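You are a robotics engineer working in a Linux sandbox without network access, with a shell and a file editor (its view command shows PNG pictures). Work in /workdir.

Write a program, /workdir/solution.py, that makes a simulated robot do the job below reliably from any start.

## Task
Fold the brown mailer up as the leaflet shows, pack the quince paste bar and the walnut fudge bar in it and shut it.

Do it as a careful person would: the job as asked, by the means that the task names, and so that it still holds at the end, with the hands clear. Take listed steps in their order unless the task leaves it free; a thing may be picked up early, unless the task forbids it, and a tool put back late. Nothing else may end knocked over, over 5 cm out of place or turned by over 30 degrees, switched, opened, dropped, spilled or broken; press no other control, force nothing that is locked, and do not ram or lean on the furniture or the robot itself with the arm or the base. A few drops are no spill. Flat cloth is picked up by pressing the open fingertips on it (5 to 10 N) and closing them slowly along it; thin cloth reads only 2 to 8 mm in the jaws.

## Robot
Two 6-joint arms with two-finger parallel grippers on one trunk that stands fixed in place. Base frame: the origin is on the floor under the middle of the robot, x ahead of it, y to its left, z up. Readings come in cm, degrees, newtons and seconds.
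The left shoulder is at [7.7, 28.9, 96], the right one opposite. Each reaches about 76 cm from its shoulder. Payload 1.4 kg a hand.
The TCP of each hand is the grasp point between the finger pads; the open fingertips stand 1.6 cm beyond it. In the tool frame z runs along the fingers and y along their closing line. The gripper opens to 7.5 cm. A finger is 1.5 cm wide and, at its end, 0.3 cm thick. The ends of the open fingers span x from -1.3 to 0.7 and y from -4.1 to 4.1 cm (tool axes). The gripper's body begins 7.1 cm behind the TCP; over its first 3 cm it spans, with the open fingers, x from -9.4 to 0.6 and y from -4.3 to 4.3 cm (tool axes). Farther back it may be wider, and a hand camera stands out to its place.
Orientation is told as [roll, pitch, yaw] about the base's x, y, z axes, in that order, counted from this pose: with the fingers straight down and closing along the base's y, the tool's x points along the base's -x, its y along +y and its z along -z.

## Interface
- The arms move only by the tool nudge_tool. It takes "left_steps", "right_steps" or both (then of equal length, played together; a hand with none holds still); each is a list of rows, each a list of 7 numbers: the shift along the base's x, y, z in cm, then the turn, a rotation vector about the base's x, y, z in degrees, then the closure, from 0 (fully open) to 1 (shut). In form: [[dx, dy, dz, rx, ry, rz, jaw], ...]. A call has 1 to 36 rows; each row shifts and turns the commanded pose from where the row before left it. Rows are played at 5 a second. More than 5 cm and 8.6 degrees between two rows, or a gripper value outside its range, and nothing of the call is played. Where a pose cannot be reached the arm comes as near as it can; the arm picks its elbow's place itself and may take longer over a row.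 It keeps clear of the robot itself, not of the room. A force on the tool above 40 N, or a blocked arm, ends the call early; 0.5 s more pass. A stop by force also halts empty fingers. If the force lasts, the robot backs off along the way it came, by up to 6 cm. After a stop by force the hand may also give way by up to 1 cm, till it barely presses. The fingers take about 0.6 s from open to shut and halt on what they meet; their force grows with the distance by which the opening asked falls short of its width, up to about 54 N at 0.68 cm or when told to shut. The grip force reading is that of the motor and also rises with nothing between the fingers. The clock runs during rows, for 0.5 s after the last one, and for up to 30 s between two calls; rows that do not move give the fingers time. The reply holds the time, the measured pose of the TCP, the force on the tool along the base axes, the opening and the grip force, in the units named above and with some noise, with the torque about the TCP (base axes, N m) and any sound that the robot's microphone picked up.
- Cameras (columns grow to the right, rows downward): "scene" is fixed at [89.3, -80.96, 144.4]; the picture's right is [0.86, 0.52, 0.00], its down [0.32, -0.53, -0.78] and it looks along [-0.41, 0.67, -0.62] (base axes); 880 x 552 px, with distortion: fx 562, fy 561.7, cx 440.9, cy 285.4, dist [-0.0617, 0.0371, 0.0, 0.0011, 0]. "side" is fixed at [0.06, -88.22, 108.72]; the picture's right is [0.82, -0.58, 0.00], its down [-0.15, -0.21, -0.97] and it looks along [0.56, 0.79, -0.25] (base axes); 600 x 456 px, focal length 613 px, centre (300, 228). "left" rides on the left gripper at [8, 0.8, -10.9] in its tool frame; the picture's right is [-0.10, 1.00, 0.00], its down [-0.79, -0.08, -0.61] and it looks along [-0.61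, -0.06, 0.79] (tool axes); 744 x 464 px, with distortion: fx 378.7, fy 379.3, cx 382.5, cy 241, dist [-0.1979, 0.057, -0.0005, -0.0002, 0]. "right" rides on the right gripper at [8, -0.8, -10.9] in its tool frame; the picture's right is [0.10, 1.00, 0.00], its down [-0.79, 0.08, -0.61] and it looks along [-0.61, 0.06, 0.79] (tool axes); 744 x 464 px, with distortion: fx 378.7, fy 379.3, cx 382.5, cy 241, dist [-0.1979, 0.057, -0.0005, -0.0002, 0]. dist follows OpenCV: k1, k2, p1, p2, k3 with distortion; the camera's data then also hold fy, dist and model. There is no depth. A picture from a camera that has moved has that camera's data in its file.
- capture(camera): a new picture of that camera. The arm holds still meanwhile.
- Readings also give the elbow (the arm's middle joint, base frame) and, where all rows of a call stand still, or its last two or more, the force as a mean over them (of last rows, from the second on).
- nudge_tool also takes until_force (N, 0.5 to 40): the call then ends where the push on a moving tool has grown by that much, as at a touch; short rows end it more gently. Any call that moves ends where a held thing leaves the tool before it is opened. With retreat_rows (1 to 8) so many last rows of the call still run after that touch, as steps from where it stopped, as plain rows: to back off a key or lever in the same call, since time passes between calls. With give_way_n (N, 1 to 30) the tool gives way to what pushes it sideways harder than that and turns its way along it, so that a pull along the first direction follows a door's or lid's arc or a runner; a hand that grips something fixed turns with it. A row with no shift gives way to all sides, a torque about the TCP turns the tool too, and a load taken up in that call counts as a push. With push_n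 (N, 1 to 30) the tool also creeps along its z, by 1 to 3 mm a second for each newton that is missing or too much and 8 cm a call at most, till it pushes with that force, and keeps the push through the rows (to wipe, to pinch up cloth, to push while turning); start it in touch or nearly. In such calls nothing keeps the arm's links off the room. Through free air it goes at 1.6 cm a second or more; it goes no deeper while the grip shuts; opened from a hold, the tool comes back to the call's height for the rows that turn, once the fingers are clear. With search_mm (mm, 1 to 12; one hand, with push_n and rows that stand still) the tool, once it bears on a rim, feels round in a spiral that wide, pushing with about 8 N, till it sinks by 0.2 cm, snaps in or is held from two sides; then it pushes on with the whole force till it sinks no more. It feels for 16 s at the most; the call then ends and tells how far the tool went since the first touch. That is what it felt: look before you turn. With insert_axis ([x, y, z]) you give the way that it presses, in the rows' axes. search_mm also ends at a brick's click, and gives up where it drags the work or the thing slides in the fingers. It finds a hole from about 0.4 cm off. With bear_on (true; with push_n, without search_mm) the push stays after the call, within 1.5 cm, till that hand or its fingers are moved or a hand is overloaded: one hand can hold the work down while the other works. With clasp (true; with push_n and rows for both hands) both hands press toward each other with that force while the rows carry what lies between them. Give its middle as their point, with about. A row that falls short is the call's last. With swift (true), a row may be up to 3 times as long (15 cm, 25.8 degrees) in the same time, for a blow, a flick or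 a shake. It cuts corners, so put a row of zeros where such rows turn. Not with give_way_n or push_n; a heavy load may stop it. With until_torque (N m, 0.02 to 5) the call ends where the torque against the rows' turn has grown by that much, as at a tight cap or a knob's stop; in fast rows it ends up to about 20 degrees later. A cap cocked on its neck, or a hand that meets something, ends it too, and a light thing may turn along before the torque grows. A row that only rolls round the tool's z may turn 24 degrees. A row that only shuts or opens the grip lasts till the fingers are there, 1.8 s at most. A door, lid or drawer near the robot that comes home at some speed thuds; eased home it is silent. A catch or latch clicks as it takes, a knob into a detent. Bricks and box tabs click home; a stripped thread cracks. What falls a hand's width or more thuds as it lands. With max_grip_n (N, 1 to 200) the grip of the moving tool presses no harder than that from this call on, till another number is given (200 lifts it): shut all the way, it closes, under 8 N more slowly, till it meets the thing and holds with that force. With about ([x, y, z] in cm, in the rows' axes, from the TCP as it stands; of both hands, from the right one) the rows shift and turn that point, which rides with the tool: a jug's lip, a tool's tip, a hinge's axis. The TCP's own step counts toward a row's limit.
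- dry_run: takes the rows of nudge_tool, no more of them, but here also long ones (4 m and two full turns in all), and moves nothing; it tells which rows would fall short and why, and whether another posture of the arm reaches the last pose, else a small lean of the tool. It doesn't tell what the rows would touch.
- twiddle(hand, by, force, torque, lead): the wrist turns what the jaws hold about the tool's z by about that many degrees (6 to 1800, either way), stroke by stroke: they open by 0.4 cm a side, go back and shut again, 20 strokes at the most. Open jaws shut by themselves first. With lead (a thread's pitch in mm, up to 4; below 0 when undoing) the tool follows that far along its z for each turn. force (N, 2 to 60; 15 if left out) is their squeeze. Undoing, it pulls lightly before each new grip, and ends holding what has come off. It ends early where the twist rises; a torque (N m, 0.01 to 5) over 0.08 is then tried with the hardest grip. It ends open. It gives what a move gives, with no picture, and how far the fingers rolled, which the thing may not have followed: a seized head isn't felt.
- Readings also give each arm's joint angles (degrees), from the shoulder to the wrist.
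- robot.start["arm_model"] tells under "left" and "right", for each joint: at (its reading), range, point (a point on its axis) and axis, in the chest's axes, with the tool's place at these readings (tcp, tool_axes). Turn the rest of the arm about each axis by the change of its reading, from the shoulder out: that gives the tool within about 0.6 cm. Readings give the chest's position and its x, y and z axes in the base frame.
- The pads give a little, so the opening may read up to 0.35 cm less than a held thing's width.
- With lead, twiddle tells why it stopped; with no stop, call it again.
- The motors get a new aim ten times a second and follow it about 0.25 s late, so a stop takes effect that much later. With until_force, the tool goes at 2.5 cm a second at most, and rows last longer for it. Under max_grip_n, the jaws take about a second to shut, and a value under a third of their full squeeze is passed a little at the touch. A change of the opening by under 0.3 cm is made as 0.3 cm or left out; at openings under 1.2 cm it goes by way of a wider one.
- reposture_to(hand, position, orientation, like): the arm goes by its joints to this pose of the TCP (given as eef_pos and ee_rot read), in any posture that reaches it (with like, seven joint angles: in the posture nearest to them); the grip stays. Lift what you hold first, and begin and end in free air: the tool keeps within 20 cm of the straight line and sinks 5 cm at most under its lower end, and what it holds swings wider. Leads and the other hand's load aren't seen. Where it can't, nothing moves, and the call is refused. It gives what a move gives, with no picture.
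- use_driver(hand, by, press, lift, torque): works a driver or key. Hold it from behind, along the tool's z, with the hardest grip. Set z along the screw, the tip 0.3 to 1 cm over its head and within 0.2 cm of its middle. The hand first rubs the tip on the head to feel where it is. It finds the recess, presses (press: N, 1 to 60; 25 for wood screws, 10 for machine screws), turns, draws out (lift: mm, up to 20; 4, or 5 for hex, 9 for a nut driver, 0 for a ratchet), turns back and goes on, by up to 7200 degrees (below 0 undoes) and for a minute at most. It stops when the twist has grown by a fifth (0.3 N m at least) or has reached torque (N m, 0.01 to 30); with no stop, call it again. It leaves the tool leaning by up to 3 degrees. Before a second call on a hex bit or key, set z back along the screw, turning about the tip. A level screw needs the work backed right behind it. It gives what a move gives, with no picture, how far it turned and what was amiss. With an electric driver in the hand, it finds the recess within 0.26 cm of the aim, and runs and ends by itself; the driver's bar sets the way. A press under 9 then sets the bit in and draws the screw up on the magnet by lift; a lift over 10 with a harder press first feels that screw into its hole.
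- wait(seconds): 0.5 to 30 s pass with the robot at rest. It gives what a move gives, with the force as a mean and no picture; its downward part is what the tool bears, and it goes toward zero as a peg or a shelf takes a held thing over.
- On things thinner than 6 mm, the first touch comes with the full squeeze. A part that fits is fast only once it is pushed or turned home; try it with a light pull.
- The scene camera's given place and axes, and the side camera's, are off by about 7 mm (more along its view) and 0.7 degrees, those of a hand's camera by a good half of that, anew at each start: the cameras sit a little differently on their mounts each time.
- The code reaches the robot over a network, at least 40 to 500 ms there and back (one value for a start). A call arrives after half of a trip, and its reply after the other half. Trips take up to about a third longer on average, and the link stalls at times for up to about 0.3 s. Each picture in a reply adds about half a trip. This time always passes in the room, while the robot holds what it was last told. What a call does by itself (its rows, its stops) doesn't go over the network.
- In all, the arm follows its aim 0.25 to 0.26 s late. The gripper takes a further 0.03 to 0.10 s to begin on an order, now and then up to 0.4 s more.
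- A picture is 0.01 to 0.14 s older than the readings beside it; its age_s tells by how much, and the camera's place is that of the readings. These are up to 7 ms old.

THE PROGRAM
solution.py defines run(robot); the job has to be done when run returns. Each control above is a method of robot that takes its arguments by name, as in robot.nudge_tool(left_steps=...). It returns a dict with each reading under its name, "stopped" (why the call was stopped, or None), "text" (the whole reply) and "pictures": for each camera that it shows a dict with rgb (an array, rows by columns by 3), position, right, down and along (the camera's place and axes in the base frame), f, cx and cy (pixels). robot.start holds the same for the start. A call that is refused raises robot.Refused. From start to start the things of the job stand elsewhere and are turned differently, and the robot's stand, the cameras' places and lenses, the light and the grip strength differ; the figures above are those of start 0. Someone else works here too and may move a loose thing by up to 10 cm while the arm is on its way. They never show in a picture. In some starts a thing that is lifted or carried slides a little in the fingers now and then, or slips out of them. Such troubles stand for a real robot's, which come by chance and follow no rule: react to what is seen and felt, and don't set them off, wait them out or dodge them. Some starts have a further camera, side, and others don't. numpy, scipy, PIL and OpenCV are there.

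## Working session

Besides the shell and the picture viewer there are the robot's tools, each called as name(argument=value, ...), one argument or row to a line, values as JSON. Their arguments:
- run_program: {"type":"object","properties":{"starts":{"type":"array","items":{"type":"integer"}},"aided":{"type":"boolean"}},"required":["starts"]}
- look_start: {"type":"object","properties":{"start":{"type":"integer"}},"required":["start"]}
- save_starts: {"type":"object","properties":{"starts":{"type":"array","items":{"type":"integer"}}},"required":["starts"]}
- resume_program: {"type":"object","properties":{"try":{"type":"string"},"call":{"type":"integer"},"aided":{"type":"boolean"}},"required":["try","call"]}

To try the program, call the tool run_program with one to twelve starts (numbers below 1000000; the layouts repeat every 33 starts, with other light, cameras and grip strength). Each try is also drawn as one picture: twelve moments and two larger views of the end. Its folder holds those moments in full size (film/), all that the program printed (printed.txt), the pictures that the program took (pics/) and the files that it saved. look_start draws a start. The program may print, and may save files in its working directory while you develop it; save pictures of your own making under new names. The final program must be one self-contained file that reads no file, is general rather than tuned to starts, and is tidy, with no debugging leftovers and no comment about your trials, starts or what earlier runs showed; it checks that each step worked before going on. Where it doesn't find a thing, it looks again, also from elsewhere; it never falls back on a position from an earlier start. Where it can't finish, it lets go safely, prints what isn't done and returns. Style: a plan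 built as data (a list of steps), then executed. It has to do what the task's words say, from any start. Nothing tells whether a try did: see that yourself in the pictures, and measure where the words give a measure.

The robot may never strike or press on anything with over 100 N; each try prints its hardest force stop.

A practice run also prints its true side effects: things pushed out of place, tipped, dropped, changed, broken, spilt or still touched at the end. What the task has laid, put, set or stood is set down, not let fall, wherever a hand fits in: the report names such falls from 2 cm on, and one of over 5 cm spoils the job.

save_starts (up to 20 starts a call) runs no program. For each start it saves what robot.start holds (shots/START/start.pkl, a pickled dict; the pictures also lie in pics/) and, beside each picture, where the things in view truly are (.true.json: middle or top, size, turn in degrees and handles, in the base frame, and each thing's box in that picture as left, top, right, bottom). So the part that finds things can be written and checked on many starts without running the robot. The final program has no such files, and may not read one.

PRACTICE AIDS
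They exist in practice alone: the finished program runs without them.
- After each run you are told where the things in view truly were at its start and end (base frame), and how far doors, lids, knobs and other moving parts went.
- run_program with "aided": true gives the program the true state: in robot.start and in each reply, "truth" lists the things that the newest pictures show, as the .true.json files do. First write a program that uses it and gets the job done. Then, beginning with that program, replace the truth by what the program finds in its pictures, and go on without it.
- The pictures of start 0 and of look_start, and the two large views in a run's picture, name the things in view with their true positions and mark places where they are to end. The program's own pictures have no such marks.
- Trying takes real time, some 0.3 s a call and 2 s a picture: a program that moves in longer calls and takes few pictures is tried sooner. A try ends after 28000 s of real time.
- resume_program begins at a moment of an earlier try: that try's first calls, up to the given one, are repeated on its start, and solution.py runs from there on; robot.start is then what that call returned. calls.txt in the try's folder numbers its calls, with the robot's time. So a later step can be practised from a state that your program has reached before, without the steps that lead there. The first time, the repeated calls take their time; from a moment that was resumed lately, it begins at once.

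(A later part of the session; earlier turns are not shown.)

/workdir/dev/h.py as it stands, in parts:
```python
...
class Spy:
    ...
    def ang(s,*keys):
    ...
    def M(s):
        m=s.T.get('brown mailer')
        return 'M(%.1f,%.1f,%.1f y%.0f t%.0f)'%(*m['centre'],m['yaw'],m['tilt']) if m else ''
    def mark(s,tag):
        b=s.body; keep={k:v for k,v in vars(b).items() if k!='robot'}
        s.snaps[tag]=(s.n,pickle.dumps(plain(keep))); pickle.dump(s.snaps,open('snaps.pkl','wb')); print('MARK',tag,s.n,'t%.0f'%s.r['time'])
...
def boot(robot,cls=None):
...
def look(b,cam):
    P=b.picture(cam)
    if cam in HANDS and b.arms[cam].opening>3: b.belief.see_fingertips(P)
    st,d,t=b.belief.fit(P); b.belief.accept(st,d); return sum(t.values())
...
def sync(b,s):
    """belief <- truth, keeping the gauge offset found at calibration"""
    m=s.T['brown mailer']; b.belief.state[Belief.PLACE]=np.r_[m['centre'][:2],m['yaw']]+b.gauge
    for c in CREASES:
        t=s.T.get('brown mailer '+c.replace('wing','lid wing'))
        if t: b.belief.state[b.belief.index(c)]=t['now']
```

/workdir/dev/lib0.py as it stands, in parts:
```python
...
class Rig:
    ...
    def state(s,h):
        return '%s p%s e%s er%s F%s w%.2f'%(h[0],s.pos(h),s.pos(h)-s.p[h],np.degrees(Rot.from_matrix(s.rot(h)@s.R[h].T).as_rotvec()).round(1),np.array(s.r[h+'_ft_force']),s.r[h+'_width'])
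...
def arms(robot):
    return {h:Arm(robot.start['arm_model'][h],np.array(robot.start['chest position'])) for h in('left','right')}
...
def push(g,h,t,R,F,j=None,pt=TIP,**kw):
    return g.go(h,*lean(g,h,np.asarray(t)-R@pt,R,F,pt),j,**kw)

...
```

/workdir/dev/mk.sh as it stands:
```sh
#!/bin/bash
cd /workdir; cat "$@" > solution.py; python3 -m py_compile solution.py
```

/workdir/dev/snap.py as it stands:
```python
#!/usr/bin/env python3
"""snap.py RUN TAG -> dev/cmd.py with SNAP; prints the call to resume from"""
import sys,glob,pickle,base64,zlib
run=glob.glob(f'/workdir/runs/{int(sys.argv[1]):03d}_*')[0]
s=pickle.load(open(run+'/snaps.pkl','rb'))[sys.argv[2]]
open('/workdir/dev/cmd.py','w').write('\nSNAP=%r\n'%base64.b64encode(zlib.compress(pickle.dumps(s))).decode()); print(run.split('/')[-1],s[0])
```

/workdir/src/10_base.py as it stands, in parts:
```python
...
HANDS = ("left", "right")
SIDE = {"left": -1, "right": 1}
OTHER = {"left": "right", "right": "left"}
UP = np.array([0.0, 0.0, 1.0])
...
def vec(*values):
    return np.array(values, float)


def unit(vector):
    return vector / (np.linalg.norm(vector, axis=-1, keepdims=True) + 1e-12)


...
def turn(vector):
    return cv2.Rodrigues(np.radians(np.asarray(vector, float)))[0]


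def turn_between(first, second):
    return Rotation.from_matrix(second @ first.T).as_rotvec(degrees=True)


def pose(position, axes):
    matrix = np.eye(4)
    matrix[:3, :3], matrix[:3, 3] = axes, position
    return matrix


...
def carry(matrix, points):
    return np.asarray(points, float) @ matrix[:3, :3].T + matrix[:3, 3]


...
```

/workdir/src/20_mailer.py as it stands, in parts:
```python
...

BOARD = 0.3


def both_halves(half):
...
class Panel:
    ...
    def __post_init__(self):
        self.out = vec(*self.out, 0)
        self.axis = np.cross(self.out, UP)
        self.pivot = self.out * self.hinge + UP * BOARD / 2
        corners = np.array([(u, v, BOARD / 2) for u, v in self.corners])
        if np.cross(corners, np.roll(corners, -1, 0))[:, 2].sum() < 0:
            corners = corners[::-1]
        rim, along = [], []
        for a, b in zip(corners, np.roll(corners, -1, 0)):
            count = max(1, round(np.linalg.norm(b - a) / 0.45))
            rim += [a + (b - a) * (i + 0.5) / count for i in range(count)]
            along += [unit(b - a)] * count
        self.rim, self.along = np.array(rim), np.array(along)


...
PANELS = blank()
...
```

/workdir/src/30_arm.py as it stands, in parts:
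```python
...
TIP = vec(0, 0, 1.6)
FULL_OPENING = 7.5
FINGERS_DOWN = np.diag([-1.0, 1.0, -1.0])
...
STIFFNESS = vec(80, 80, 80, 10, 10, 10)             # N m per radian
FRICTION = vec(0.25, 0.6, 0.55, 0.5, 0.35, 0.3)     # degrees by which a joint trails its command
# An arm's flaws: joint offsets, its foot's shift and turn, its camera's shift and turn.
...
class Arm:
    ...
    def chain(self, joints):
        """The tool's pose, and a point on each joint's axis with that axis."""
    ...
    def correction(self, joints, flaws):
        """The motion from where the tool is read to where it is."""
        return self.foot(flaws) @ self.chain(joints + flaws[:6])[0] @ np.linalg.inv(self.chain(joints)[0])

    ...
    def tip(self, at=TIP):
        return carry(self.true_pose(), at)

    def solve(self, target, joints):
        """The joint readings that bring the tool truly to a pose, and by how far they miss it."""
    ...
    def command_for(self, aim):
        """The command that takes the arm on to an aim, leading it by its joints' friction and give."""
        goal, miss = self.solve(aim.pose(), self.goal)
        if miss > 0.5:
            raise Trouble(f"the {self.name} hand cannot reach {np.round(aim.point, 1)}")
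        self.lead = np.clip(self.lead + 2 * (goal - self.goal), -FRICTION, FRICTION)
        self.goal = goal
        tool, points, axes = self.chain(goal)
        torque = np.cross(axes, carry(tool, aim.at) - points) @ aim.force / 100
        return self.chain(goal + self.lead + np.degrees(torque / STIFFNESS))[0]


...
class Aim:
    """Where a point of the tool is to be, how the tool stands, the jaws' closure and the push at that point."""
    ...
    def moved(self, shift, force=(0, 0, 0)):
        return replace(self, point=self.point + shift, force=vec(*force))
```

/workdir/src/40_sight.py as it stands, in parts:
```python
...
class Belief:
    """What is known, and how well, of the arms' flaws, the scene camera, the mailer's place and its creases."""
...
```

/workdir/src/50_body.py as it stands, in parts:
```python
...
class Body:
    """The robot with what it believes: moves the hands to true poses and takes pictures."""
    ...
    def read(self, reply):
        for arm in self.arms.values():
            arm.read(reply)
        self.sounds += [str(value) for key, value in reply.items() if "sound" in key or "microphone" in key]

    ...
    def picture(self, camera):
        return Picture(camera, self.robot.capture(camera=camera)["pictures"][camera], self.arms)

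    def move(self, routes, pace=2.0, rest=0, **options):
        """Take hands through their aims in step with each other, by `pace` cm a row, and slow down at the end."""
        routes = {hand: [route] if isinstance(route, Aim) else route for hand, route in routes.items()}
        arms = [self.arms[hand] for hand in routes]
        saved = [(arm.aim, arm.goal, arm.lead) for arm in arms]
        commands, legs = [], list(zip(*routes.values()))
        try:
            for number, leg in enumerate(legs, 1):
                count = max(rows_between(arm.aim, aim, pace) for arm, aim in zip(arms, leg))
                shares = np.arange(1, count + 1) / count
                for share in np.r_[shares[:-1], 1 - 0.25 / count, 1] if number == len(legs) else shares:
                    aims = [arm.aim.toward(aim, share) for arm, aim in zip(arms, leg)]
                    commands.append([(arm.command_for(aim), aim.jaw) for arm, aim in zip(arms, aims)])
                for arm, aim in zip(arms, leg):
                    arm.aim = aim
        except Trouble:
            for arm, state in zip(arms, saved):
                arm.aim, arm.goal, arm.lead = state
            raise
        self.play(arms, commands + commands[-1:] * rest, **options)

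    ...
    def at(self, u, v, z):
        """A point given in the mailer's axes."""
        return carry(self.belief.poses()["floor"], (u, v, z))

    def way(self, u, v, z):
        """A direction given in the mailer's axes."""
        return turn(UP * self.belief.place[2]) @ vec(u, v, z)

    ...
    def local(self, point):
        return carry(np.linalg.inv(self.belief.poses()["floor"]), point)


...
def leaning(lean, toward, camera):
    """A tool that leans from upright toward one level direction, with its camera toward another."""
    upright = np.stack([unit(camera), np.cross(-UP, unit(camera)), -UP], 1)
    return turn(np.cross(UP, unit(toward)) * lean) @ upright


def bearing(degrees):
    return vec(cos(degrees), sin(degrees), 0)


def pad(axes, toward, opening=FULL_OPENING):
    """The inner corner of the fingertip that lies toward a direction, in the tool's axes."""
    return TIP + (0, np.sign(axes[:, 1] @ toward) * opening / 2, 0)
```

resume_program(
  try="024_start22",
  call=17,
  aided=true,
)

```text
start 22: the program crashed; ended at 29 s after 3 calls; force stops 0; side effects: sweets box is still touched; picture: runs/027_start22/film.png
truly, at the start (base frame, cm): brown mailer middle [42.1, -17.7, 74.1], turned 6.0 degrees; quince paste bar middle [35.1, 20.1, 74.9], turned -131.0 degrees; brown mailer inside top [42.0, -17.3, 74.3], turned 6.0 degrees; walnut fudge bar middle [43.0, -50.0, 74.8], turned -104.0 degrees; brown mailer left lid wing middle [30.0, -1.5, 74.1], turned to 0.0 degrees (shut 90.0, open 0.0); brown mailer tuck flap middle [39.6, 7.6, 74.1], turned to -0.0 degrees (shut 90.0, open 0.0); brown mailer left back ear middle [29.8, -10.3, 74.1], turned to 0.0 degrees (shut 90.0, open 0.0); brown mailer lid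 middle [40.4, -0.5, 74.1], turned to -0.0 degrees (shut 90.0, open 0.0); brown mailer back wall middle [41.2, -9.0, 74.1], turned to -0.0 degrees (shut 90.0, open 0.0); brown mailer left outer wall middle [29.7, -18.9, 74.1], turned to -0.0 degrees (shut 90.0, open 0.0); brown mailer left wall top middle [26.4, -19.2, 74.1], turned to -0.0 degrees (shut 90.0, open 0.0); brown mailer left inner wall middle [23.1, -19.6, 74.1], turned to -0.0 degrees (shut 90.0, open 0.0); brown mailer right lid wing middle [50.8, 0.5, 74.1], turned to 0.0 degrees (shut 90.0, open 0.0); brown mailer right back ear middle [52.7, -8.1, 74.1], turned to 0.0 degrees (shut 90.0, open 0.0); brown mailer left front ear middle [31.5, -27.3, 74.1], turned to -0.0 degrees (shut 90.0, open 0.0); brown mailer front wall middle [42.9, -26.3, 74.1], turned to 0.0 degrees (shut 90.0, open 0.0)
truly, at the end (base frame, cm): brown mailer middle [42.0, -17.8, 74.1], turned 6.0 degrees; quince paste bar middle [35.1, 20.1, 74.9], turned -131.0 degrees; brown mailer inside top [42.0, -17.4, 74.3], turned 6.0 degrees; walnut fudge bar middle [43.0, -50.0, 74.8], turned -104.0 degrees; brown mailer front wall middle [42.9, -26.4, 74.2], turned to 0.0 degrees (shut 90.0, open 0.0); brown mailer back wall middle [41.1, -9.1, 74.1], turned to -0.0 degrees (shut 90.0, open 0.0); brown mailer left front ear middle [31.4, -27.5, 74.2], turned to 0.0 degrees (shut 90.0, open 0.0); brown mailer left outer wall middle [29.7, -19.0, 74.2], turned to 0.0 degrees (shut 90.0, open 0.0); brown mailer left back ear middle [29.7, -10.4, 74.2], turned to 0.0 degrees (shut 90.0, open 0.0); brown mailer left wall top middle [26.3, -19.4, 74.2], turned to -0.0 degrees (shut 90.0, open 0.0); brown mailer right front ear middle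 [54.3, -25.2, 74.2], turned to 0.0 degrees (shut 90.0, open 0.0); brown mailer lid middle [40.3, -0.6, 74.1], turned to 0.0 degrees (shut 90.0, open 0.0); brown mailer right back ear middle [52.6, -8.2, 74.2], turned to 0.0 degrees (shut 90.0, open 0.0); brown mailer right outer wall middle [54.3, -16.6, 74.2], turned to 0.0 degrees (shut 90.0, open 0.0); brown mailer left lid wing middle [29.9, -1.6, 74.2], turned to 0.0 degrees (shut 90.0, open 0.0); brown mailer left inner wall middle [23.0, -19.7, 74.2], turned to -0.0 degrees (shut 90.0, open 0.0)
truly, parts that move: brown mailer left lid wing turns from 90 (shut) to 0 (open) degrees: 0 at the start, 0 to 0 on the way, 0 at the end; brown mailer tuck flap turns from 90 (shut) to 0 (open) degrees: -0 at the start, -0 to -0 on the way, -0 at the end; brown mailer left back ear turns from 90 (shut) to 0 (open) degrees: 0 at the start, 0 to 0 on the way, 0 at the end; brown mailer lid turns from 90 (shut) to 0 (open) degrees: -0 at the start, -0 to -0 on the way, 0 at the end; brown mailer back wall turns from 90 (shut) to 0 (open) degrees: -0 at the start, -0 to -0 on the way, -0 at the end; brown mailer left outer wall turns from 90 (shut) to 0 (open) degrees: -0 at the start, -0 to -0 on the way, 0 at the end; brown mailer left wall top turns from 90 (shut) to 0 (open) degrees: -0 at the start, -0 to -0 on the way, -0 at the end; brown mailer left inner wall turns from 90 (shut) to 0 (open) degrees: -0 at the start, -0 to -0 on the way, -0 at the end
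hold l (-3.6,2.4,-0.36) e [-0.6  0.4 -0.7] F [ 0.  3. 29.] M(42.1,-17.7,74.1 y6 t0) 
down r (-3.1,-12.8,0.32) e [-0.1 -0.   0.2] F [-1.  1.  5.] M(42.1,-17.7,74.1 y6 t0) 
  EXTRA 20 {'stopped in row 2 (left hand)': 'the arm was blocked (hand on something outside); the commanded pose is now the measured one'} stopped in row 2 (left hand): the arm was blocked (hand on something outside); the commanded pose is now the measured one
Traceback (most recent call last):
  File "solution.py", line 707, in run
    b.move({'right':P.moved(V*1.0,-UP*2+V*5)},pace=.5); show(b,s,'right','touch')
    ~~~~~~^^^^^^^^^^^^^^^^^^^^^^^^^^^^^^^^^^^^^^^^^^^^
  File "solution.py", line 563, in move
    self.play(arms, commands + commands[-1:] * rest, **options)
    ~~~~~~~~~^^^^^^^^^^^^^^^^^^^^^^^^^^^^^^^^^^^^^^^^^^^^^^^^^^
  File "solution.py", line 582, in play
    raise Trouble(f"the move was cut short ({fault})")
<run_path>.Trouble: the move was cut short (stopped in row 2 (left hand): the arm was blocked (hand on something outside); the commanded pose is now the measured one)
```

```bash
cd /workdir
cat > dev/off.py <<'E'
import pickle,glob
exec(''.join(open(f).read() for f in sorted(glob.glob('/workdir/src/*.py'))))
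np.set_printoptions(precision=2, suppress=True, linewidth=200)
class Fake:
    def __init__(s,k=22): s.start=pickle.load(open(f'/workdir/shots/{k}/start.pkl','rb'))
E
cat > /tmp/a.py <<'E'
exec(open('/workdir/dev/off.py').read())
b=Body(Fake()); b.belief.state[Belief.PLACE]=[42.1,-17.7,6]
V=b.way(0,1,0); a=b.arms['left']
for lean,F in((30,-UP*25-V*4),(30,-UP*28-V*7),(55,-UP*20-V*6),(30,-UP*20-V*10),(15,-UP*25),(12,-V*16),(55,-V*14),(55,-V*10-UP*10)):
    H=Aim(b.at(-3,2,.3),leaning(lean,V,bearing(180)),1)
    for i in range(3): a.goal,_=a.solve(H.pose(),a.goal)
    c0=a.command_for(H); c=a.command_for(H.moved(0,F))
    tool,points,axes=a.chain(a.goal); tq=np.cross(axes,carry(tool,TIP)-points)@F/100
    print(lean,F,'d',c[:3,3]-c0[:3,3],np.linalg.norm(c[:3,3]-c0[:3,3]).round(1),'rot',np.linalg.norm(turn_between(c0[:3,:3],c[:3,:3])).round(1),'tq',tq,'dq',np.degrees(tq/STIFFNESS))
E
python3 /tmp/a.py; grep -l blocked runs/*/printed.txt; cat runs/027*/calls.txt | tail -4 | cut -c1-300
```

```text
30 [  0.42  -3.98 -25.  ] d [ -5.1    8.21 -11.29] 14.9 rot 21.9 tq [ 1.12 12.79  6.49  1.07  1.73 -0.4 ] dq [ 0.8   9.16  4.65  6.13  9.88 -2.26]
30 [  0.73  -6.96 -28.  ] d [ -5.29   7.74 -11.97] 15.2 rot 21.1 tq [ 1.95 13.9   6.61  0.75  1.75 -0.35] dq [ 1.4   9.95  4.74  4.3  10.02 -1.99]
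55 [  0.63  -5.97 -20.  ] d [ -5.12   6.22 -10.78] 13.5 rot 21.8 tq [ 1.68  9.65  4.48  1.91  1.71 -0.57] dq [ 1.2   6.91  3.21 10.97  9.8  -3.24]
30 [  1.05  -9.95 -20.  ] d [-2.77  2.15 -7.5 ] 8.3 rot 8.4 tq [ 2.79  9.08  3.43 -0.35  0.88 -0.06] dq [ 2.    6.5   2.45 -2.03  5.06 -0.34]
15 [ -0.  -0. -25.] d [ -3.6    7.78 -11.08] 14.0 rot 20.2 tq [ 0.   13.54  6.95  0.66  1.47 -0.29] dq [ 0.    9.7   4.98  3.78  8.45 -1.65]
runs/027_start22/printed.txt
17 21.6 s capture
18 25.4 s nudge_tool
19 28.0 s nudge_tool
20 28.9 s nudge_toolTraceback (most recent call last):
  File "/tmp/a.py", line 7, in <module>
    c0=a.command_for(H); c=a.command_for(H.moved(0,F))
  File "<string>", line 244, in command_for
Trouble: the left hand cannot reach [ 38.9 -16.   74.3]
```

```bash
cd /workdir
cat > dev/e7.py <<'E'

def run(robot):
    s,b=boot(robot); h='right'; a=b.arms[h]
    b.move({'left':Aim(vec(30,30,92),FINGERS_DOWN,1)},pace=3)
    def gap(): return 'gap %.1f rot %.1f dq %s'%(np.linalg.norm(a.command[:3,3]-a.reading[:3,3]),np.linalg.norm(turn_between(a.command[:3,:3],a.reading[:3,:3])),(a.solve(a.correction(a.joints,a.flaws)@a.command,a.joints)[0]-a.joints).round(1))
    for p,lean in((vec(33,-33,74.1),35),(vec(52,-33,74.1),3)):
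        H=Aim(p,leaning(lean,bearing(250),bearing(180)),1)
        b.move({h:[H.moved(UP*5),H.moved(UP*.5)]},pace=3)
        try:
            for F in(15,21,25,28,31,34):
                b.move({h:H.moved(0,-UP*F)},pace=.5,rest=5); print(F,gap(),a.force,a.tip()-p)
        except Trouble as e: print(e)
        t=a.tip(); b.move({h:[replace(H,point=t),replace(H,point=t+UP*3)]})
    H=Aim(vec(40,-38,74.1),leaning(10,bearing(250),bearing(180)),1)
    b.move({h:[H.moved(UP*5),H.moved(UP*.5)]},pace=3); b.move({h:H.moved(0,-UP*15)},pace=.5)
    for f in(3,6,9,12,15):
        b.move({h:H.moved(0,-UP*15+vec(0,f,0))},pace=.5,rest=2); print('table',f,a.force,a.tip()-H.point)
    t=a.tip(); b.move({h:[replace(H,point=t),replace(H,point=t+UP*3)]})
    H=Aim(b.at(0,0,.3),leaning(10,bearing(250),bearing(180)),1)
    b.move({h:[H.moved(UP*5),H.moved(UP*.5)]},pace=3); b.move({h:H.moved(0,-UP*18)},pace=.5)
    for f in(3,5,7,9,11,13):
        b.move({h:H.moved(0,-UP*18+vec(0,f,0))},pace=.5,rest=2); print('card',f,a.force,a.tip()-H.point,s.M())
E
dev/mk.sh src/*.py dev/h.py dev/cmd.py dev/e7.py
```

```text
(no output)
```

resume_program(
  try="024_start22",
  call=17,
  aided=true,
)

```text
start 22: the program ran to its end; ended at 89 s after 33 calls; force stops 0; side effects: sweets box is still touched; picture: runs/028_start22/film.png
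truly, at the start (base frame, cm): brown mailer middle [42.1, -17.7, 74.1], turned 6.0 degrees; quince paste bar middle [35.1, 20.1, 74.9], turned -131.0 degrees; brown mailer inside top [42.0, -17.3, 74.3], turned 6.0 degrees; walnut fudge bar middle [43.0, -50.0, 74.8], turned -104.0 degrees; brown mailer left lid wing middle [30.0, -1.5, 74.1], turned to 0.0 degrees (shut 90.0, open 0.0); brown mailer tuck flap middle [39.6, 7.6, 74.1], turned to -0.0 degrees (shut 90.0, open 0.0); brown mailer left back ear middle [29.8, -10.3, 74.1], turned to 0.0 degrees (shut 90.0, open 0.0); brown mailer lid middle [40.4, -0.5, 74.1], turned to -0.0 degrees (shut 90.0, open 0.0); brown mailer back wall middle [41.2, -9.0, 74.1], turned to -0.0 degrees (shut 90.0, open 0.0); brown mailer left outer wall middle [29.7, -18.9, 74.1], turned to -0.0 degrees (shut 90.0, open 0.0); brown mailer left wall top middle [26.4, -19.2, 74.1], turned to -0.0 degrees (shut 90.0, open 0.0); brown mailer left inner wall middle [23.1, -19.6, 74.1], turned to -0.0 degrees (shut 90.0, open 0.0); brown mailer right lid wing middle [50.8, 0.5, 74.1], turned to 0.0 degrees (shut 90.0, open 0.0); brown mailer right back ear middle [52.7, -8.1, 74.1], turned to 0.0 degrees (shut 90.0, open 0.0); brown mailer left front ear middle [31.5, -27.3, 74.1], turned to -0.0 degrees (shut 90.0, open 0.0); brown mailer front wall middle [42.9, -26.3, 74.1], turned to 0.0 degrees (shut 90.0, open 0.0)
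truly, at the end (base frame, cm): brown mailer middle [42.3, -16.3, 74.1], turned 6.0 degrees; quince paste bar middle [35.1, 20.1, 74.9], turned -131.0 degrees; brown mailer inside top [42.2, -15.9, 74.3], turned 6.0 degrees; walnut fudge bar middle [43.0, -50.0, 74.8], turned -104.0 degrees; brown mailer front wall middle [43.2, -24.9, 74.2], turned to 0.0 degrees (shut 90.0, open 0.0); brown mailer back wall middle [41.4, -7.6, 74.2], turned to 0.0 degrees (shut 90.0, open 0.0); brown mailer right outer wall middle [54.6, -15.0, 74.2], turned to 0.0 degrees (shut 90.0, open 0.0); brown mailer left outer wall middle [29.9, -17.6, 74.2], turned to 0.0 degrees (shut 90.0, open 0.0); brown mailer right front ear middle [54.6, -23.6, 74.2], turned to 0.0 degrees (shut 90.0, open 0.0); brown mailer right back ear middle [52.8, -6.5, 74.2], turned to 0.0 degrees (shut 90.0, open 0.0); brown mailer left front ear middle [31.7, -26.0, 74.2], turned to 0.0 degrees (shut 90.0, open 0.0); brown mailer left back ear middle [30.0, -8.9, 74.2], turned to 0.0 degrees (shut 90.0, open 0.0); brown mailer right wall top middle [58.0, -14.6, 74.2], turned to -0.0 degrees (shut 90.0, open 0.0); brown mailer left wall top middle [26.6, -17.9, 74.2], turned to -0.0 degrees (shut 90.0, open 0.0); brown mailer lid middle [40.5, 0.9, 74.2], turned to -0.0 degrees (shut 90.0, open 0.0); brown mailer right inner wall middle [61.3, -14.3, 74.2], turned to -0.0 degrees (shut 90.0, open 0.0)
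truly, parts that move: brown mailer left lid wing turns from 90 (shut) to 0 (open) degrees: 0 at the start, 0 to 0 on the way, 0 at the end; brown mailer tuck flap turns from 90 (shut) to 0 (open) degrees: -0 at the start, -0 to -0 on the way, -0 at the end; brown mailer left back ear turns from 90 (shut) to 0 (open) degrees: 0 at the start, 0 to 0 on the way, 0 at the end; brown mailer lid turns from 90 (shut) to 0 (open) degrees: -0 at the start, -0 to -0 on the way, -0 at the end; brown mailer back wall turns from 90 (shut) to 0 (open) degrees: -0 at the start, -0 to -0 on the way, 0 at the end; brown mailer left outer wall turns from 90 (shut) to 0 (open) degrees: -0 at the start, -0 to -0 on the way, 0 at the end; brown mailer left wall top turns from 90 (shut) to 0 (open) degrees: -0 at the start, -0 to -0 on the way, -0 at the end; brown mailer left inner wall turns from 90 (shut) to 0 (open) degrees: -0 at the start, -0 to -0 on the way, -0 at the end
15 gap 3.8 rot 7.4 dq [ 0.   3.7  1.6 -5.8  7.1 -1.9] [-0.7 -0.3 19.9] [-0.15 -0.18  0.17]
21 gap 4.9 rot 10.6 dq [ 0.2  4.6  2.  -7.6  9.9 -3.1] [ 0.1 -1.6 25.2] [-0.2  -0.2   0.14]
25 gap 5.7 rot 12.5 dq [ 0.1  5.2  2.3 -8.7 11.8 -3.5] [-0.2 -0.9 28.7] [-0.22 -0.21  0.08]
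28 gap 6.2 rot 14.1 dq [ 0.1  5.7  2.4 -9.6 13.2 -4. ] [ 0.6 -2.5 31.4] [-0.29 -0.21  0.01]
31 gap 6.8 rot 15.6 dq [  0.2   6.2   2.5 -10.4  14.6  -4.4] [ 0.7 -0.3 33. ] [-0.37 -0.2  -0.06]
34 gap 7.2 rot 17.3 dq [  0.2   6.2   2.7 -11.2  16.1  -4.8] [ 1.  -2.  35.4] [-0.57 -0.13 -0.28]
15 gap 5.6 rot 4.3 dq [ 0.   5.7  2.2 -3.6  0.4 -0.1] [ 1.8  0.  16.7] [-0.19  0.19  0.06]
21 gap 7.5 rot 5.6 dq [ 0.2  7.3  3.4 -5.2  0.6 -0.1] [-0.1  0.6 23.4] [-0.23  0.15 -0.06]
25 gap 8.7 rot 6.4 dq [ 0.1  8.3  4.4 -6.3  0.5 -0.2] [-0.5 -1.3 26.4] [-0.25  0.19 -0.12]
28 gap 9.5 rot 6.6 dq [ 0.2  9.   4.9 -7.3  0.7 -0.2] [ 0.7  0.3 29.3] [-0.44  0.15 -0.3 ]
31 gap 10.1 rot 7.0 dq [ 0.2  9.6  5.1 -7.7  0.7 -0.2] [ 1.6 -0.3 31.2] [-0.59  0.16 -0.6 ]
  EXTRA 33 {'stopped in row 4 (right hand)': 'the arm was blocked (hand on something outside); the commanded pose is now the measured one'} stopped in row 4 (right hand): the arm was blocked (hand on something outside); the commanded pose is now the measured one
the move was cut short (stopped in row 4 (right hand): the arm was blocked (hand on something outside); the commanded pose is now the measured one)
table 3 [ 0.9 -3.  23.8] [0.53 0.03 0.07]
table 6 [ 0.  -6.2 24.1] [0.54 0.15 0.05]
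table 9 [-0.5 -9.  23. ] [ 0.37  0.28 -0.01]
table 12 [ -0.5 -12.1  23.6] [ 0.33  0.43 -0.02]
table 15 [ -0.5 -15.   22.7] [ 0.29  0.55 -0.02]
card 3 [-0.2 -3.6 25.9] [0.18 0.15 0.01] M(42.1,-17.7,74.1 y6 t0)
card 5 [ 0.  -5.4 26.7] [0.15 0.27 0.04] M(42.1,-17.7,74.1 y6 t0)
card 7 [-0.9 -7.6 26.1] [0.16 0.35 0.06] M(42.1,-17.7,74.1 y6 t0)
card 9 [ 0.3 -9.5 26.2] [0.16 0.41 0.04] M(42.1,-17.7,74.1 y6 t0)
card 11 [ -0.9 -10.3  26. ] [0.22 0.78 0.1 ] M(42.1,-17.4,74.1 y6 t0)
card 13 [ -0.9 -10.7  23.6] [0.39 2.09 0.1 ] M(42.3,-16.3,74.1 y6 t0)
```

```bash
cd /workdir
python3 - <<'E'
p='src/30_arm.py'; t=open(p).read()
t=t.replace('''        return self.chain(goal + self.lead + np.degrees(torque / STIFFNESS))[0]''','''        torque /= max(1, abs(torque / STRENGTH).max())
        return self.chain(goal + self.lead + np.degrees(torque / STIFFNESS))[0]''')
t=t.replace('''FRICTION = vec(''','''STRENGTH = vec(11.5, 11.5, 11.5, 2.8, 2.8, 2.8)     # N m
FRICTION = vec(''')
open(p,'w').write(t)
p='src/20_mailer.py'; t=open(p).read()
t=t.replace('''        rim, along = [], []
''','''        self.reach = (corners @ self.out).max() - self.hinge
        self.stiffness = CREASE_STIFFNESS * np.ptp(corners[abs(corners @ self.out - self.hinge) < 0.01] @ self.axis)
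        rim, along = [], []
''')
t=t.replace('''BOARD = 0.3
''','''BOARD = 0.3
CREASE_STIFFNESS = 0.066        # N cm per degree, for each cm of crease
''')
open(p,'w').write(t)
E
cat > src/60_skills.py <<'E'

# ---------------------------------------------------------------- handling the card

TABLE_FRICTION = 0.42
AHEAD = vec(1, 0, 0)


def level(vector):
    return vector * (1, 1, 0)


def hand_toward(direction):
    return "left" if direction[1] > 0 else "right"


def homeward(body, hand, point):
    return unit(level(body.arms[hand].points[0] - point))


def ease_off(body, shifts):
    """Take the push off hands where they have got to, and draw them away."""
    routes = {}
    for hand, shift in shifts.items():
        arm = body.arms[hand]
        here = replace(arm.aim, point=arm.tip(arm.aim.at))
        routes[hand] = [here.moved(0.1 * unit(shift)), here.moved(shift)]
    body.move(routes)


def drag(body, shift, twist, press=9):
    """Slide and turn the flat blank under two fingertips, or slide it under one where only one reaches."""
    middle, shares = body.at(0, 0, BOARD), np.linspace(0, 1, 7)
    near = hand_toward(middle)
    for spots, twist in (({hand: 8 * bearing(-90 * SIDE[hand] - twist / 2) for hand in HANDS}, twist),
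                         ({near: 4 * homeward(body, near, middle)}, 0)):
        routes = {}
        for hand, spot in spots.items():
            points = np.array([middle + shift * share + turn(UP * twist * share) @ spot for share in shares])
            home = homeward(body, hand, points[3])
            tool, ways = leaning(32, home, home), unit(np.gradient(points, axis=0))
            down = Aim(points[0], tool, 1)
            routes[hand] = [down.moved(6 * UP), down.moved(0.5 * UP), down.moved(0, -press * UP)]
            routes[hand] += [Aim(point, tool, 1, press * (TABLE_FRICTION * way - UP)) for point, way in zip(points, ways)]
        if body.reaches(routes):
            break
    body.move({hand: route[:2] for hand, route in routes.items()}, pace=3)
    body.move({hand: route[2:] for hand, route in routes.items()}, pace=1, rest=1)
    ease_off(body, {hand: 6 * UP for hand in routes})


def hold_down(body, hand, point, tool, press=20):
    down = Aim(point, tool, 1)
    body.move({hand: [down.moved(-7 * tool[:, 2]), down.moved(-0.7 * tool[:, 2])]}, pace=3)
    body.move({hand: down.moved(0, -press * UP)}, pace=0.6)


def against_holder(body, hand, aims, **options):
    """Take one hand through its aims while the other holds the mailer down and takes up half the sideways push."""
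    hold = body.arms[OTHER[hand]].aim
    body.move({hand: aims, OTHER[hand]: [hold.moved(0, hold.force * UP - level(aim.force) / 2) for aim in aims]},
              **options)


def spot(name, reach, along, depth=0.0):
    """A point of the flat blank: from a panel's hinge outward, along the hinge, and below the panel's middle."""
    panel = PANELS[name]
    return panel.pivot + panel.out * reach + panel.axis * along - UP * depth


def springback(name, angle):
    """The moment with which a crease resists being folded slowly."""
    return PANELS[name].stiffness * min(angle, 0.35 * angle + 12)


def pry(body, hand, name, along, push=15, angle=26):
    """Press a finger against a flat panel's edge and raise it by friction, so that it stays a little off the table."""
    panel = PANELS[name]
    out = body.way(*panel.out)
    tool = leaning(15, out, np.cross(out, UP) * -np.sign(np.cross(out, UP)[0]))
    edge = spot(name, panel.reach, along, 0.05)
    touch = Aim(body.at(*edge), tool, 0.55, at=pad(tool, out, 0.45 * FULL_OPENING))
    body.move({hand: [touch.moved(1.2 * out + 5 * UP), touch.moved(1.2 * out + 0.7 * UP)]}, pace=3)
    route = [touch.moved(1.2 * out, -2 * UP), touch.moved(0, -2 * UP - 5 * out), touch.moved(0, -2 * UP - push * out)]
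    against_holder(body, hand, route, pace=0.5)
    route = []
    for now in np.linspace(0, angle, 5):
        place = body.panel(name, {name: now})
        force = place[:3, :3] @ (-push * panel.out + UP * (1 + springback(name, now) / panel.reach))
        route.append(replace(touch, point=carry(place, edge), force=force))
    against_holder(body, hand, route, pace=0.2, rest=10)
    here = replace(touch, point=body.arms[hand].tip(touch.at))
    against_holder(body, hand, [here.moved(0.5 * out), here.moved(2 * out)], pace=1)


def pressing(body, name, angles, point, tool, extra=0.0):
    """The aim at which a shut fingertip holds a panel, and the creases that it hangs on, at these angles."""
    place = body.panel(name, angles)
    force = springback(name, angles[name]) / ((point - PANELS[name].pivot) @ PANELS[name].out) + extra
    return Aim(carry(place, point), tool, 1, place[:3, 2] * force)


def fold_front_wall(body):
    back = body.way(0, 1, 0)
    hand, along = hand_toward(-back), 3 * np.sign(-body.way(*PANELS["front wall"].axis)[0])
    u = (PANELS["front wall"].axis * along)[0]
    hold_down(body, OTHER[hand], body.at(u, 2, BOARD), leaning(25, back, -AHEAD))
    pry(body, hand, "front wall", along)
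    body.look()
    tool, point = leaning(55, -back, -AHEAD), spot("front wall", 4.7, along, 0.4)
    low = Aim(body.at(u, -13.5, 0.3), tool, 1)
    body.move({hand: [low.moved(2 * UP), low.moved(0, -1.5 * UP)]}, pace=1.5)
    against_holder(body, hand, [low.moved(3 * back, 5 * back - 1.5 * UP)], pace=0.6)
    for angles in ((25, 45), (65, 85), (105, 125, 140)):
        against_holder(body, hand, [pressing(body, "front wall", {"front wall": angle}, point, tool) for angle in angles], pace=0.35)
    against_holder(body, hand, [pressing(body, "front wall", {"front wall": 140}, point, tool, 3)], rest=15)
    body.picture('scene')
    against_holder(body, hand, [pressing(body, "front wall", {"front wall": angle}, point, tool).moved(0) for angle in (110, 80, 50)])
    ease_off(body, {hand: -6 * back + 5 * UP, OTHER[hand]: 3 * back + 9 * UP})


def fold_back_wall(body):
    back = body.way(0, 1, 0)
    hand, along = hand_toward(back), 0
    tool = leaning(30, -back, -AHEAD)
    body.move({hand: Aim(body.at(0, 30, 8), leaning(15, back, -AHEAD), 0.55)}, pace=3)
    body.move({OTHER[hand]: [Aim(body.at(0, -8, 13), tool, 1), Aim(body.at(0, 10, 11), tool, 1)]}, pace=3)
    hold_down(body, OTHER[hand], body.at(0, 17.5, BOARD), tool)
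    pry(body, hand, "tuck flap", along)
    ease_off(body, {OTHER[hand]: 9 * UP})
    body.look()
    tool = leaning(15, -back, -AHEAD)
    hold_down(body, OTHER[hand], body.at(0, -2.5, BOARD), tool)
    tool, point = leaning(55, back, -AHEAD), spot("back wall", 5, along, 0.4)
    low = Aim(body.at(0, 30, 0.3), tool, 1)
    body.move({hand: [low.moved(2 * UP), low.moved(0, -1.5 * UP)]}, pace=1.5)
    against_holder(body, hand, [low.moved(-4 * back, -3 * back - 1.5 * UP)], pace=0.6)
    for v, z in ((22, 3.5), (16, 5), (12, 5)):
        against_holder(body, hand, [Aim(body.at(0, v, z), tool, 1, UP - back)], pace=1)
    body.picture('scene')
    for angles in ((55, 70), (85, 100), (115,), (128,), (140,)):
        against_holder(body, hand, [pressing(body, "back wall", {"back wall": angle}, point, tool) for angle in angles], pace=0.35)
    against_holder(body, hand, [pressing(body, "back wall", {"back wall": 140}, point, tool, 5)], rest=15)
    body.picture('scene')
    against_holder(body, hand, [pressing(body, "back wall", {"back wall": angle}, point, tool).moved(0) for angle in (110, 80, 60)])
    ease_off(body, {hand: 9 * back + 3 * UP, OTHER[hand]: -2 * back + 11 * UP})
    body.look()
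E
python3 - <<'E'
p='/workdir/src/50_body.py'; t=open(p).read()
t=t.replace('''    def move(self, routes''','''    def reaches(self, routes):
        for hand, route in routes.items():
            joints = self.arms[hand].goal
            for aim in route:
                joints, miss = self.arms[hand].solve(aim.pose(), joints)
                if miss > 0.1:
                    return False
        return True

    def move(self, routes''')
open(p,'w').write(t)
E
cat >> dev/h.py <<'E'
def verbose(b,s,*keys):
    """print the state after each move; look() syncs from truth"""
    b.keys=list(keys); move=b.move
    def mv(routes,*a,**k):
        move(routes,*a,**k); o=[]
        for h in routes:
            A=b.arms[h]; p=b.local(A.tip(A.aim.at)); e=p-b.local(A.aim.point); F=turn(-UP*b.belief.place[2])@A.force
            o.append('%s(%.1f %.1f %.1f)e(%.1f %.1f %.1f)F(%.0f %.0f %.0f)'%(h[0],*p,*e,*F))
        if b.keys!=['quiet']: print(s.n,' '.join(o),s.M()[1:].replace(',74.1','').replace(' t0',''),s.ang(*b.keys))
    def lk(*a,**k):
        b.picture('scene'); sync(b,s); print('look',s.M(),s.ang())
    b.move,b.look=mv,lk
E
cat > dev/e8.py <<'E'

def run(robot):
    s,b=boot(robot); verbose(b,s)
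    for i in range(3):
        e=vec(39,-9,0)-b.belief.place
        if np.hypot(*e[:2])<2 and abs(e[2])<5: break
        drag(b,level(e),e[2]); b.look()
    s.mark('A')
    fold_front_wall(b); s.mark('front')
    fold_back_wall(b); s.mark('back')
E
dev/mk.sh src/*.py dev/h.py dev/cmd.py dev/e8.py
```

```text
(no output)
```

resume_program(
  try="024_start22",
  call=17,
  aided=true,
)

```text
start 22: the program crashed; ended at 22 s after 0 calls; force stops 0; side effects: none; picture: runs/029_start22/film.png
truly, at the start (base frame, cm): brown mailer middle [42.1, -17.7, 74.1], turned 6.0 degrees; quince paste bar middle [35.1, 20.1, 74.9], turned -131.0 degrees; brown mailer inside top [42.0, -17.3, 74.3], turned 6.0 degrees; walnut fudge bar middle [43.0, -50.0, 74.8], turned -104.0 degrees; brown mailer left lid wing middle [30.0, -1.5, 74.1], turned to 0.0 degrees (shut 90.0, open 0.0); brown mailer tuck flap middle [39.6, 7.6, 74.1], turned to -0.0 degrees (shut 90.0, open 0.0); brown mailer left back ear middle [29.8, -10.3, 74.1], turned to 0.0 degrees (shut 90.0, open 0.0); brown mailer lid middle [40.4, -0.5, 74.1], turned to -0.0 degrees (shut 90.0, open 0.0); brown mailer back wall middle [41.2, -9.0, 74.1], turned to -0.0 degrees (shut 90.0, open 0.0); brown mailer left outer wall middle [29.7, -18.9, 74.1], turned to -0.0 degrees (shut 90.0, open 0.0); brown mailer left wall top middle [26.4, -19.2, 74.1], turned to -0.0 degrees (shut 90.0, open 0.0); brown mailer left inner wall middle [23.1, -19.6, 74.1], turned to -0.0 degrees (shut 90.0, open 0.0); brown mailer right lid wing middle [50.8, 0.5, 74.1], turned to 0.0 degrees (shut 90.0, open 0.0); brown mailer right back ear middle [52.7, -8.1, 74.1], turned to 0.0 degrees (shut 90.0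, open 0.0); brown mailer left front ear middle [31.5, -27.3, 74.1], turned to -0.0 degrees (shut 90.0, open 0.0); brown mailer front wall middle [42.9, -26.3, 74.1], turned to 0.0 degrees (shut 90.0, open 0.0)
truly, at the end (base frame, cm): brown mailer middle [42.1, -17.7, 74.1], turned 6.0 degrees; quince paste bar middle [35.1, 20.1, 74.9], turned -131.0 degrees; brown mailer inside top [42.0, -17.3, 74.3], turned 6.0 degrees; walnut fudge bar middle [43.0, -50.0, 74.8], turned -104.0 degrees; brown mailer tuck flap middle [39.6, 7.6, 74.1], turned to -0.0 degrees (shut 90.0, open 0.0); brown mailer left outer wall middle [29.7, -18.9, 74.1], turned to -0.0 degrees (shut 90.0, open 0.0); brown mailer back wall middle [41.2, -9.0, 74.1], turned to -0.0 degrees (shut 90.0, open 0.0); brown mailer front wall middle [42.9, -26.3, 74.1], turned to 0.0 degrees (shut 90.0, open 0.0); brown mailer lid middle [40.4, -0.5, 74.1], turned to -0.0 degrees (shut 90.0, open 0.0); brown mailer left back ear middle [29.8, -10.3, 74.1], turned to 0.0 degrees (shut 90.0, open 0.0); brown mailer left front ear middle [31.5, -27.3, 74.1], turned to -0.0 degrees (shut 90.0, open 0.0); brown mailer left wall top middle [26.4, -19.2, 74.1], turned to -0.0 degrees (shut 90.0, open 0.0); brown mailer left lid wing middle [30.0, -1.5, 74.1], turned to 0.0 degrees (shut 90.0, open 0.0); brown mailer right lid wing middle [50.8, 0.5, 74.1], turned to 0.0 degrees (shut 90.0, open 0.0); brown mailer left inner wall middle [23.1, -19.6, 74.1], turned to -0.0 degrees (shut 90.0, open 0.0); brown mailer right outer wall middle [54.4, -16.5, 74.1], turned to -0.0 degrees (shut 90.0, open 0.0)
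truly, parts that move: brown mailer left lid wing turns from 90 (shut) to 0 (open) degrees: 0 at the start, 0 to 0 on the way, 0 at the end; brown mailer tuck flap turns from 90 (shut) to 0 (open) degrees: -0 at the start, -0 to -0 on the way, -0 at the end; brown mailer left back ear turns from 90 (shut) to 0 (open) degrees: 0 at the start, 0 to 0 on the way, 0 at the end; brown mailer lid turns from 90 (shut) to 0 (open) degrees: -0 at the start, -0 to -0 on the way, -0 at the end; brown mailer back wall turns from 90 (shut) to 0 (open) degrees: -0 at the start, -0 to -0 on the way, -0 at the end; brown mailer left outer wall turns from 90 (shut) to 0 (open) degrees: -0 at the start, -0 to -0 on the way, -0 at the end; brown mailer left wall top turns from 90 (shut) to 0 (open) degrees: -0 at the start, -0 to -0 on the way, -0 at the end; brown mailer left inner wall turns from 90 (shut) to 0 (open) degrees: -0 at the start, -0 to -0 on the way, -0 at the end
Traceback (most recent call last):
  File "solution.py", line 141, in <module>
    PANELS = blank()
  File "solution.py", line 118, in blank
    "floor": Panel(None, 0, (0, 1), both_halves([(9.32, -5.65), (9.32, 5.65)])),
             ~~~~~^^^^^^^^^^^^^^^^^^^^^^^^^^^^^^^^^^^^^^^^^^^^^^^^^^^^^^^^^^^^^
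  File "<string>", line 7, in __init__
  File "solution.py", line 107, in __post_init__
    self.stiffness = CREASE_STIFFNESS * np.ptp(corners[abs(corners @ self.out - self.hinge) < 0.01] @ self.axis)
                                        ~~~~~~^^^^^^^^^^^^^^^^^^^^^^^^^^^^^^^^^^^^^^^^^^^^^^^^^^^^^^^^^^^^^^^^^^
ValueError: zero-size array to reduction operation maximum which has no identity
```

```bash
cd /workdir && python3 - <<'E'
p='src/20_mailer.py'; t=open(p).read()
t=t.replace('''        self.stiffness = CREASE_STIFFNESS * np.ptp(corners[abs(corners @ self.out - self.hinge) < 0.01] @ self.axis)
''','''        outward = corners @ self.out
        self.stiffness = CREASE_STIFFNESS * np.ptp(corners[outward < outward.min() + 0.01] @ self.axis)
''').replace('''        self.reach = (corners @ self.out).max() - self.hinge
        outward = corners @ self.out
''','''        outward = corners @ self.out
        self.reach = outward.max() - self.hinge
''')
open(p,'w').write(t)
p='src/60_skills.py'; t=open(p).read()
t=t.replace('''    ease_off(body, {hand: 6 * UP for hand in routes})
''','''    ease_off(body, {hand: 6 * UP for hand in routes})
    body.belief.state[Belief.PLACE] += shift + UP * twist
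''')
open(p,'w').write(t)
E
cat > dev/dry.py <<'E'
#!/usr/bin/env python3
"""dry.py [start] : run solution.py on a kinematic fake (python errors, unreachable aims)"""
import sys,pickle,glob,json,os,io,contextlib,traceback
os.makedirs('/tmp/dry',exist_ok=True); os.chdir('/tmp/dry')
G={'__name__':'sol','DRY':True}; exec(compile(open('/workdir/solution.py').read(),'solution.py','exec'),G)
class Fake:
    def __init__(s,k):
        s.start=pickle.load(open(f'/workdir/shots/{k}/start.pkl','rb')); s.rows=0
        T={}
        for f in glob.glob(f'/workdir/shots/{k}/pics/*.true.json'):
            d=json.load(open(f))
            for t in (d if isinstance(d,list) else d.get('things',d)): T[t['name']]=t
        s.start['truth']=list(T.values())
    def capture(s,camera): return {'pictures':s.start['pictures']}
    def __getattr__(s,n): return lambda **k:{'stopped':None}
def play(b,arms,commands,**o):
    F.rows+=len(commands)
    for a,(c,j) in zip(arms,commands[-1]):
        a.command=c; a.jaw=j; a.joints=a.goal; a.reading=a.chain(a.goal)[0]; a.opening=7.5*(1-j)
G['Body'].play=play; G['Body'].read=lambda b,r:None; G['sync']=lambda b,s:None
for k in (sys.argv[1:] or ['22']):
    F=Fake(int(k)); out=io.StringIO()
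    try:
        with contextlib.redirect_stdout(out): G['run'](F)
        print(k,'dry ok',F.rows//5,'s', [l for l in out.getvalue().splitlines() if 'cannot' in l or 'TROUBLE' in l][:3])
    except Exception: print(k,'\n'.join(out.getvalue().splitlines()[-2:])); print(''.join(traceback.format_exc().splitlines(1)[-14:]))
E
cat > dev/go.sh <<'E'
#!/bin/bash
# go.sh EXPERIMENT [RUN TAG | -] [dry starts]: build solution.py and dry-run it
cd /workdir; e=$1
if [ "$2" == "-" ]; then echo > dev/cmd.py; shift 2; else python3 dev/snap.py $2 $3 || exit; shift 3; fi
dev/mk.sh src/*.py dev/h.py dev/cmd.py dev/$e.py && python3 dev/dry.py "$@"
E
chmod +x dev/go.sh; dev/go.sh e8 24 cal
```

```text
024_start22 17
22 dry ok 85 s []
```

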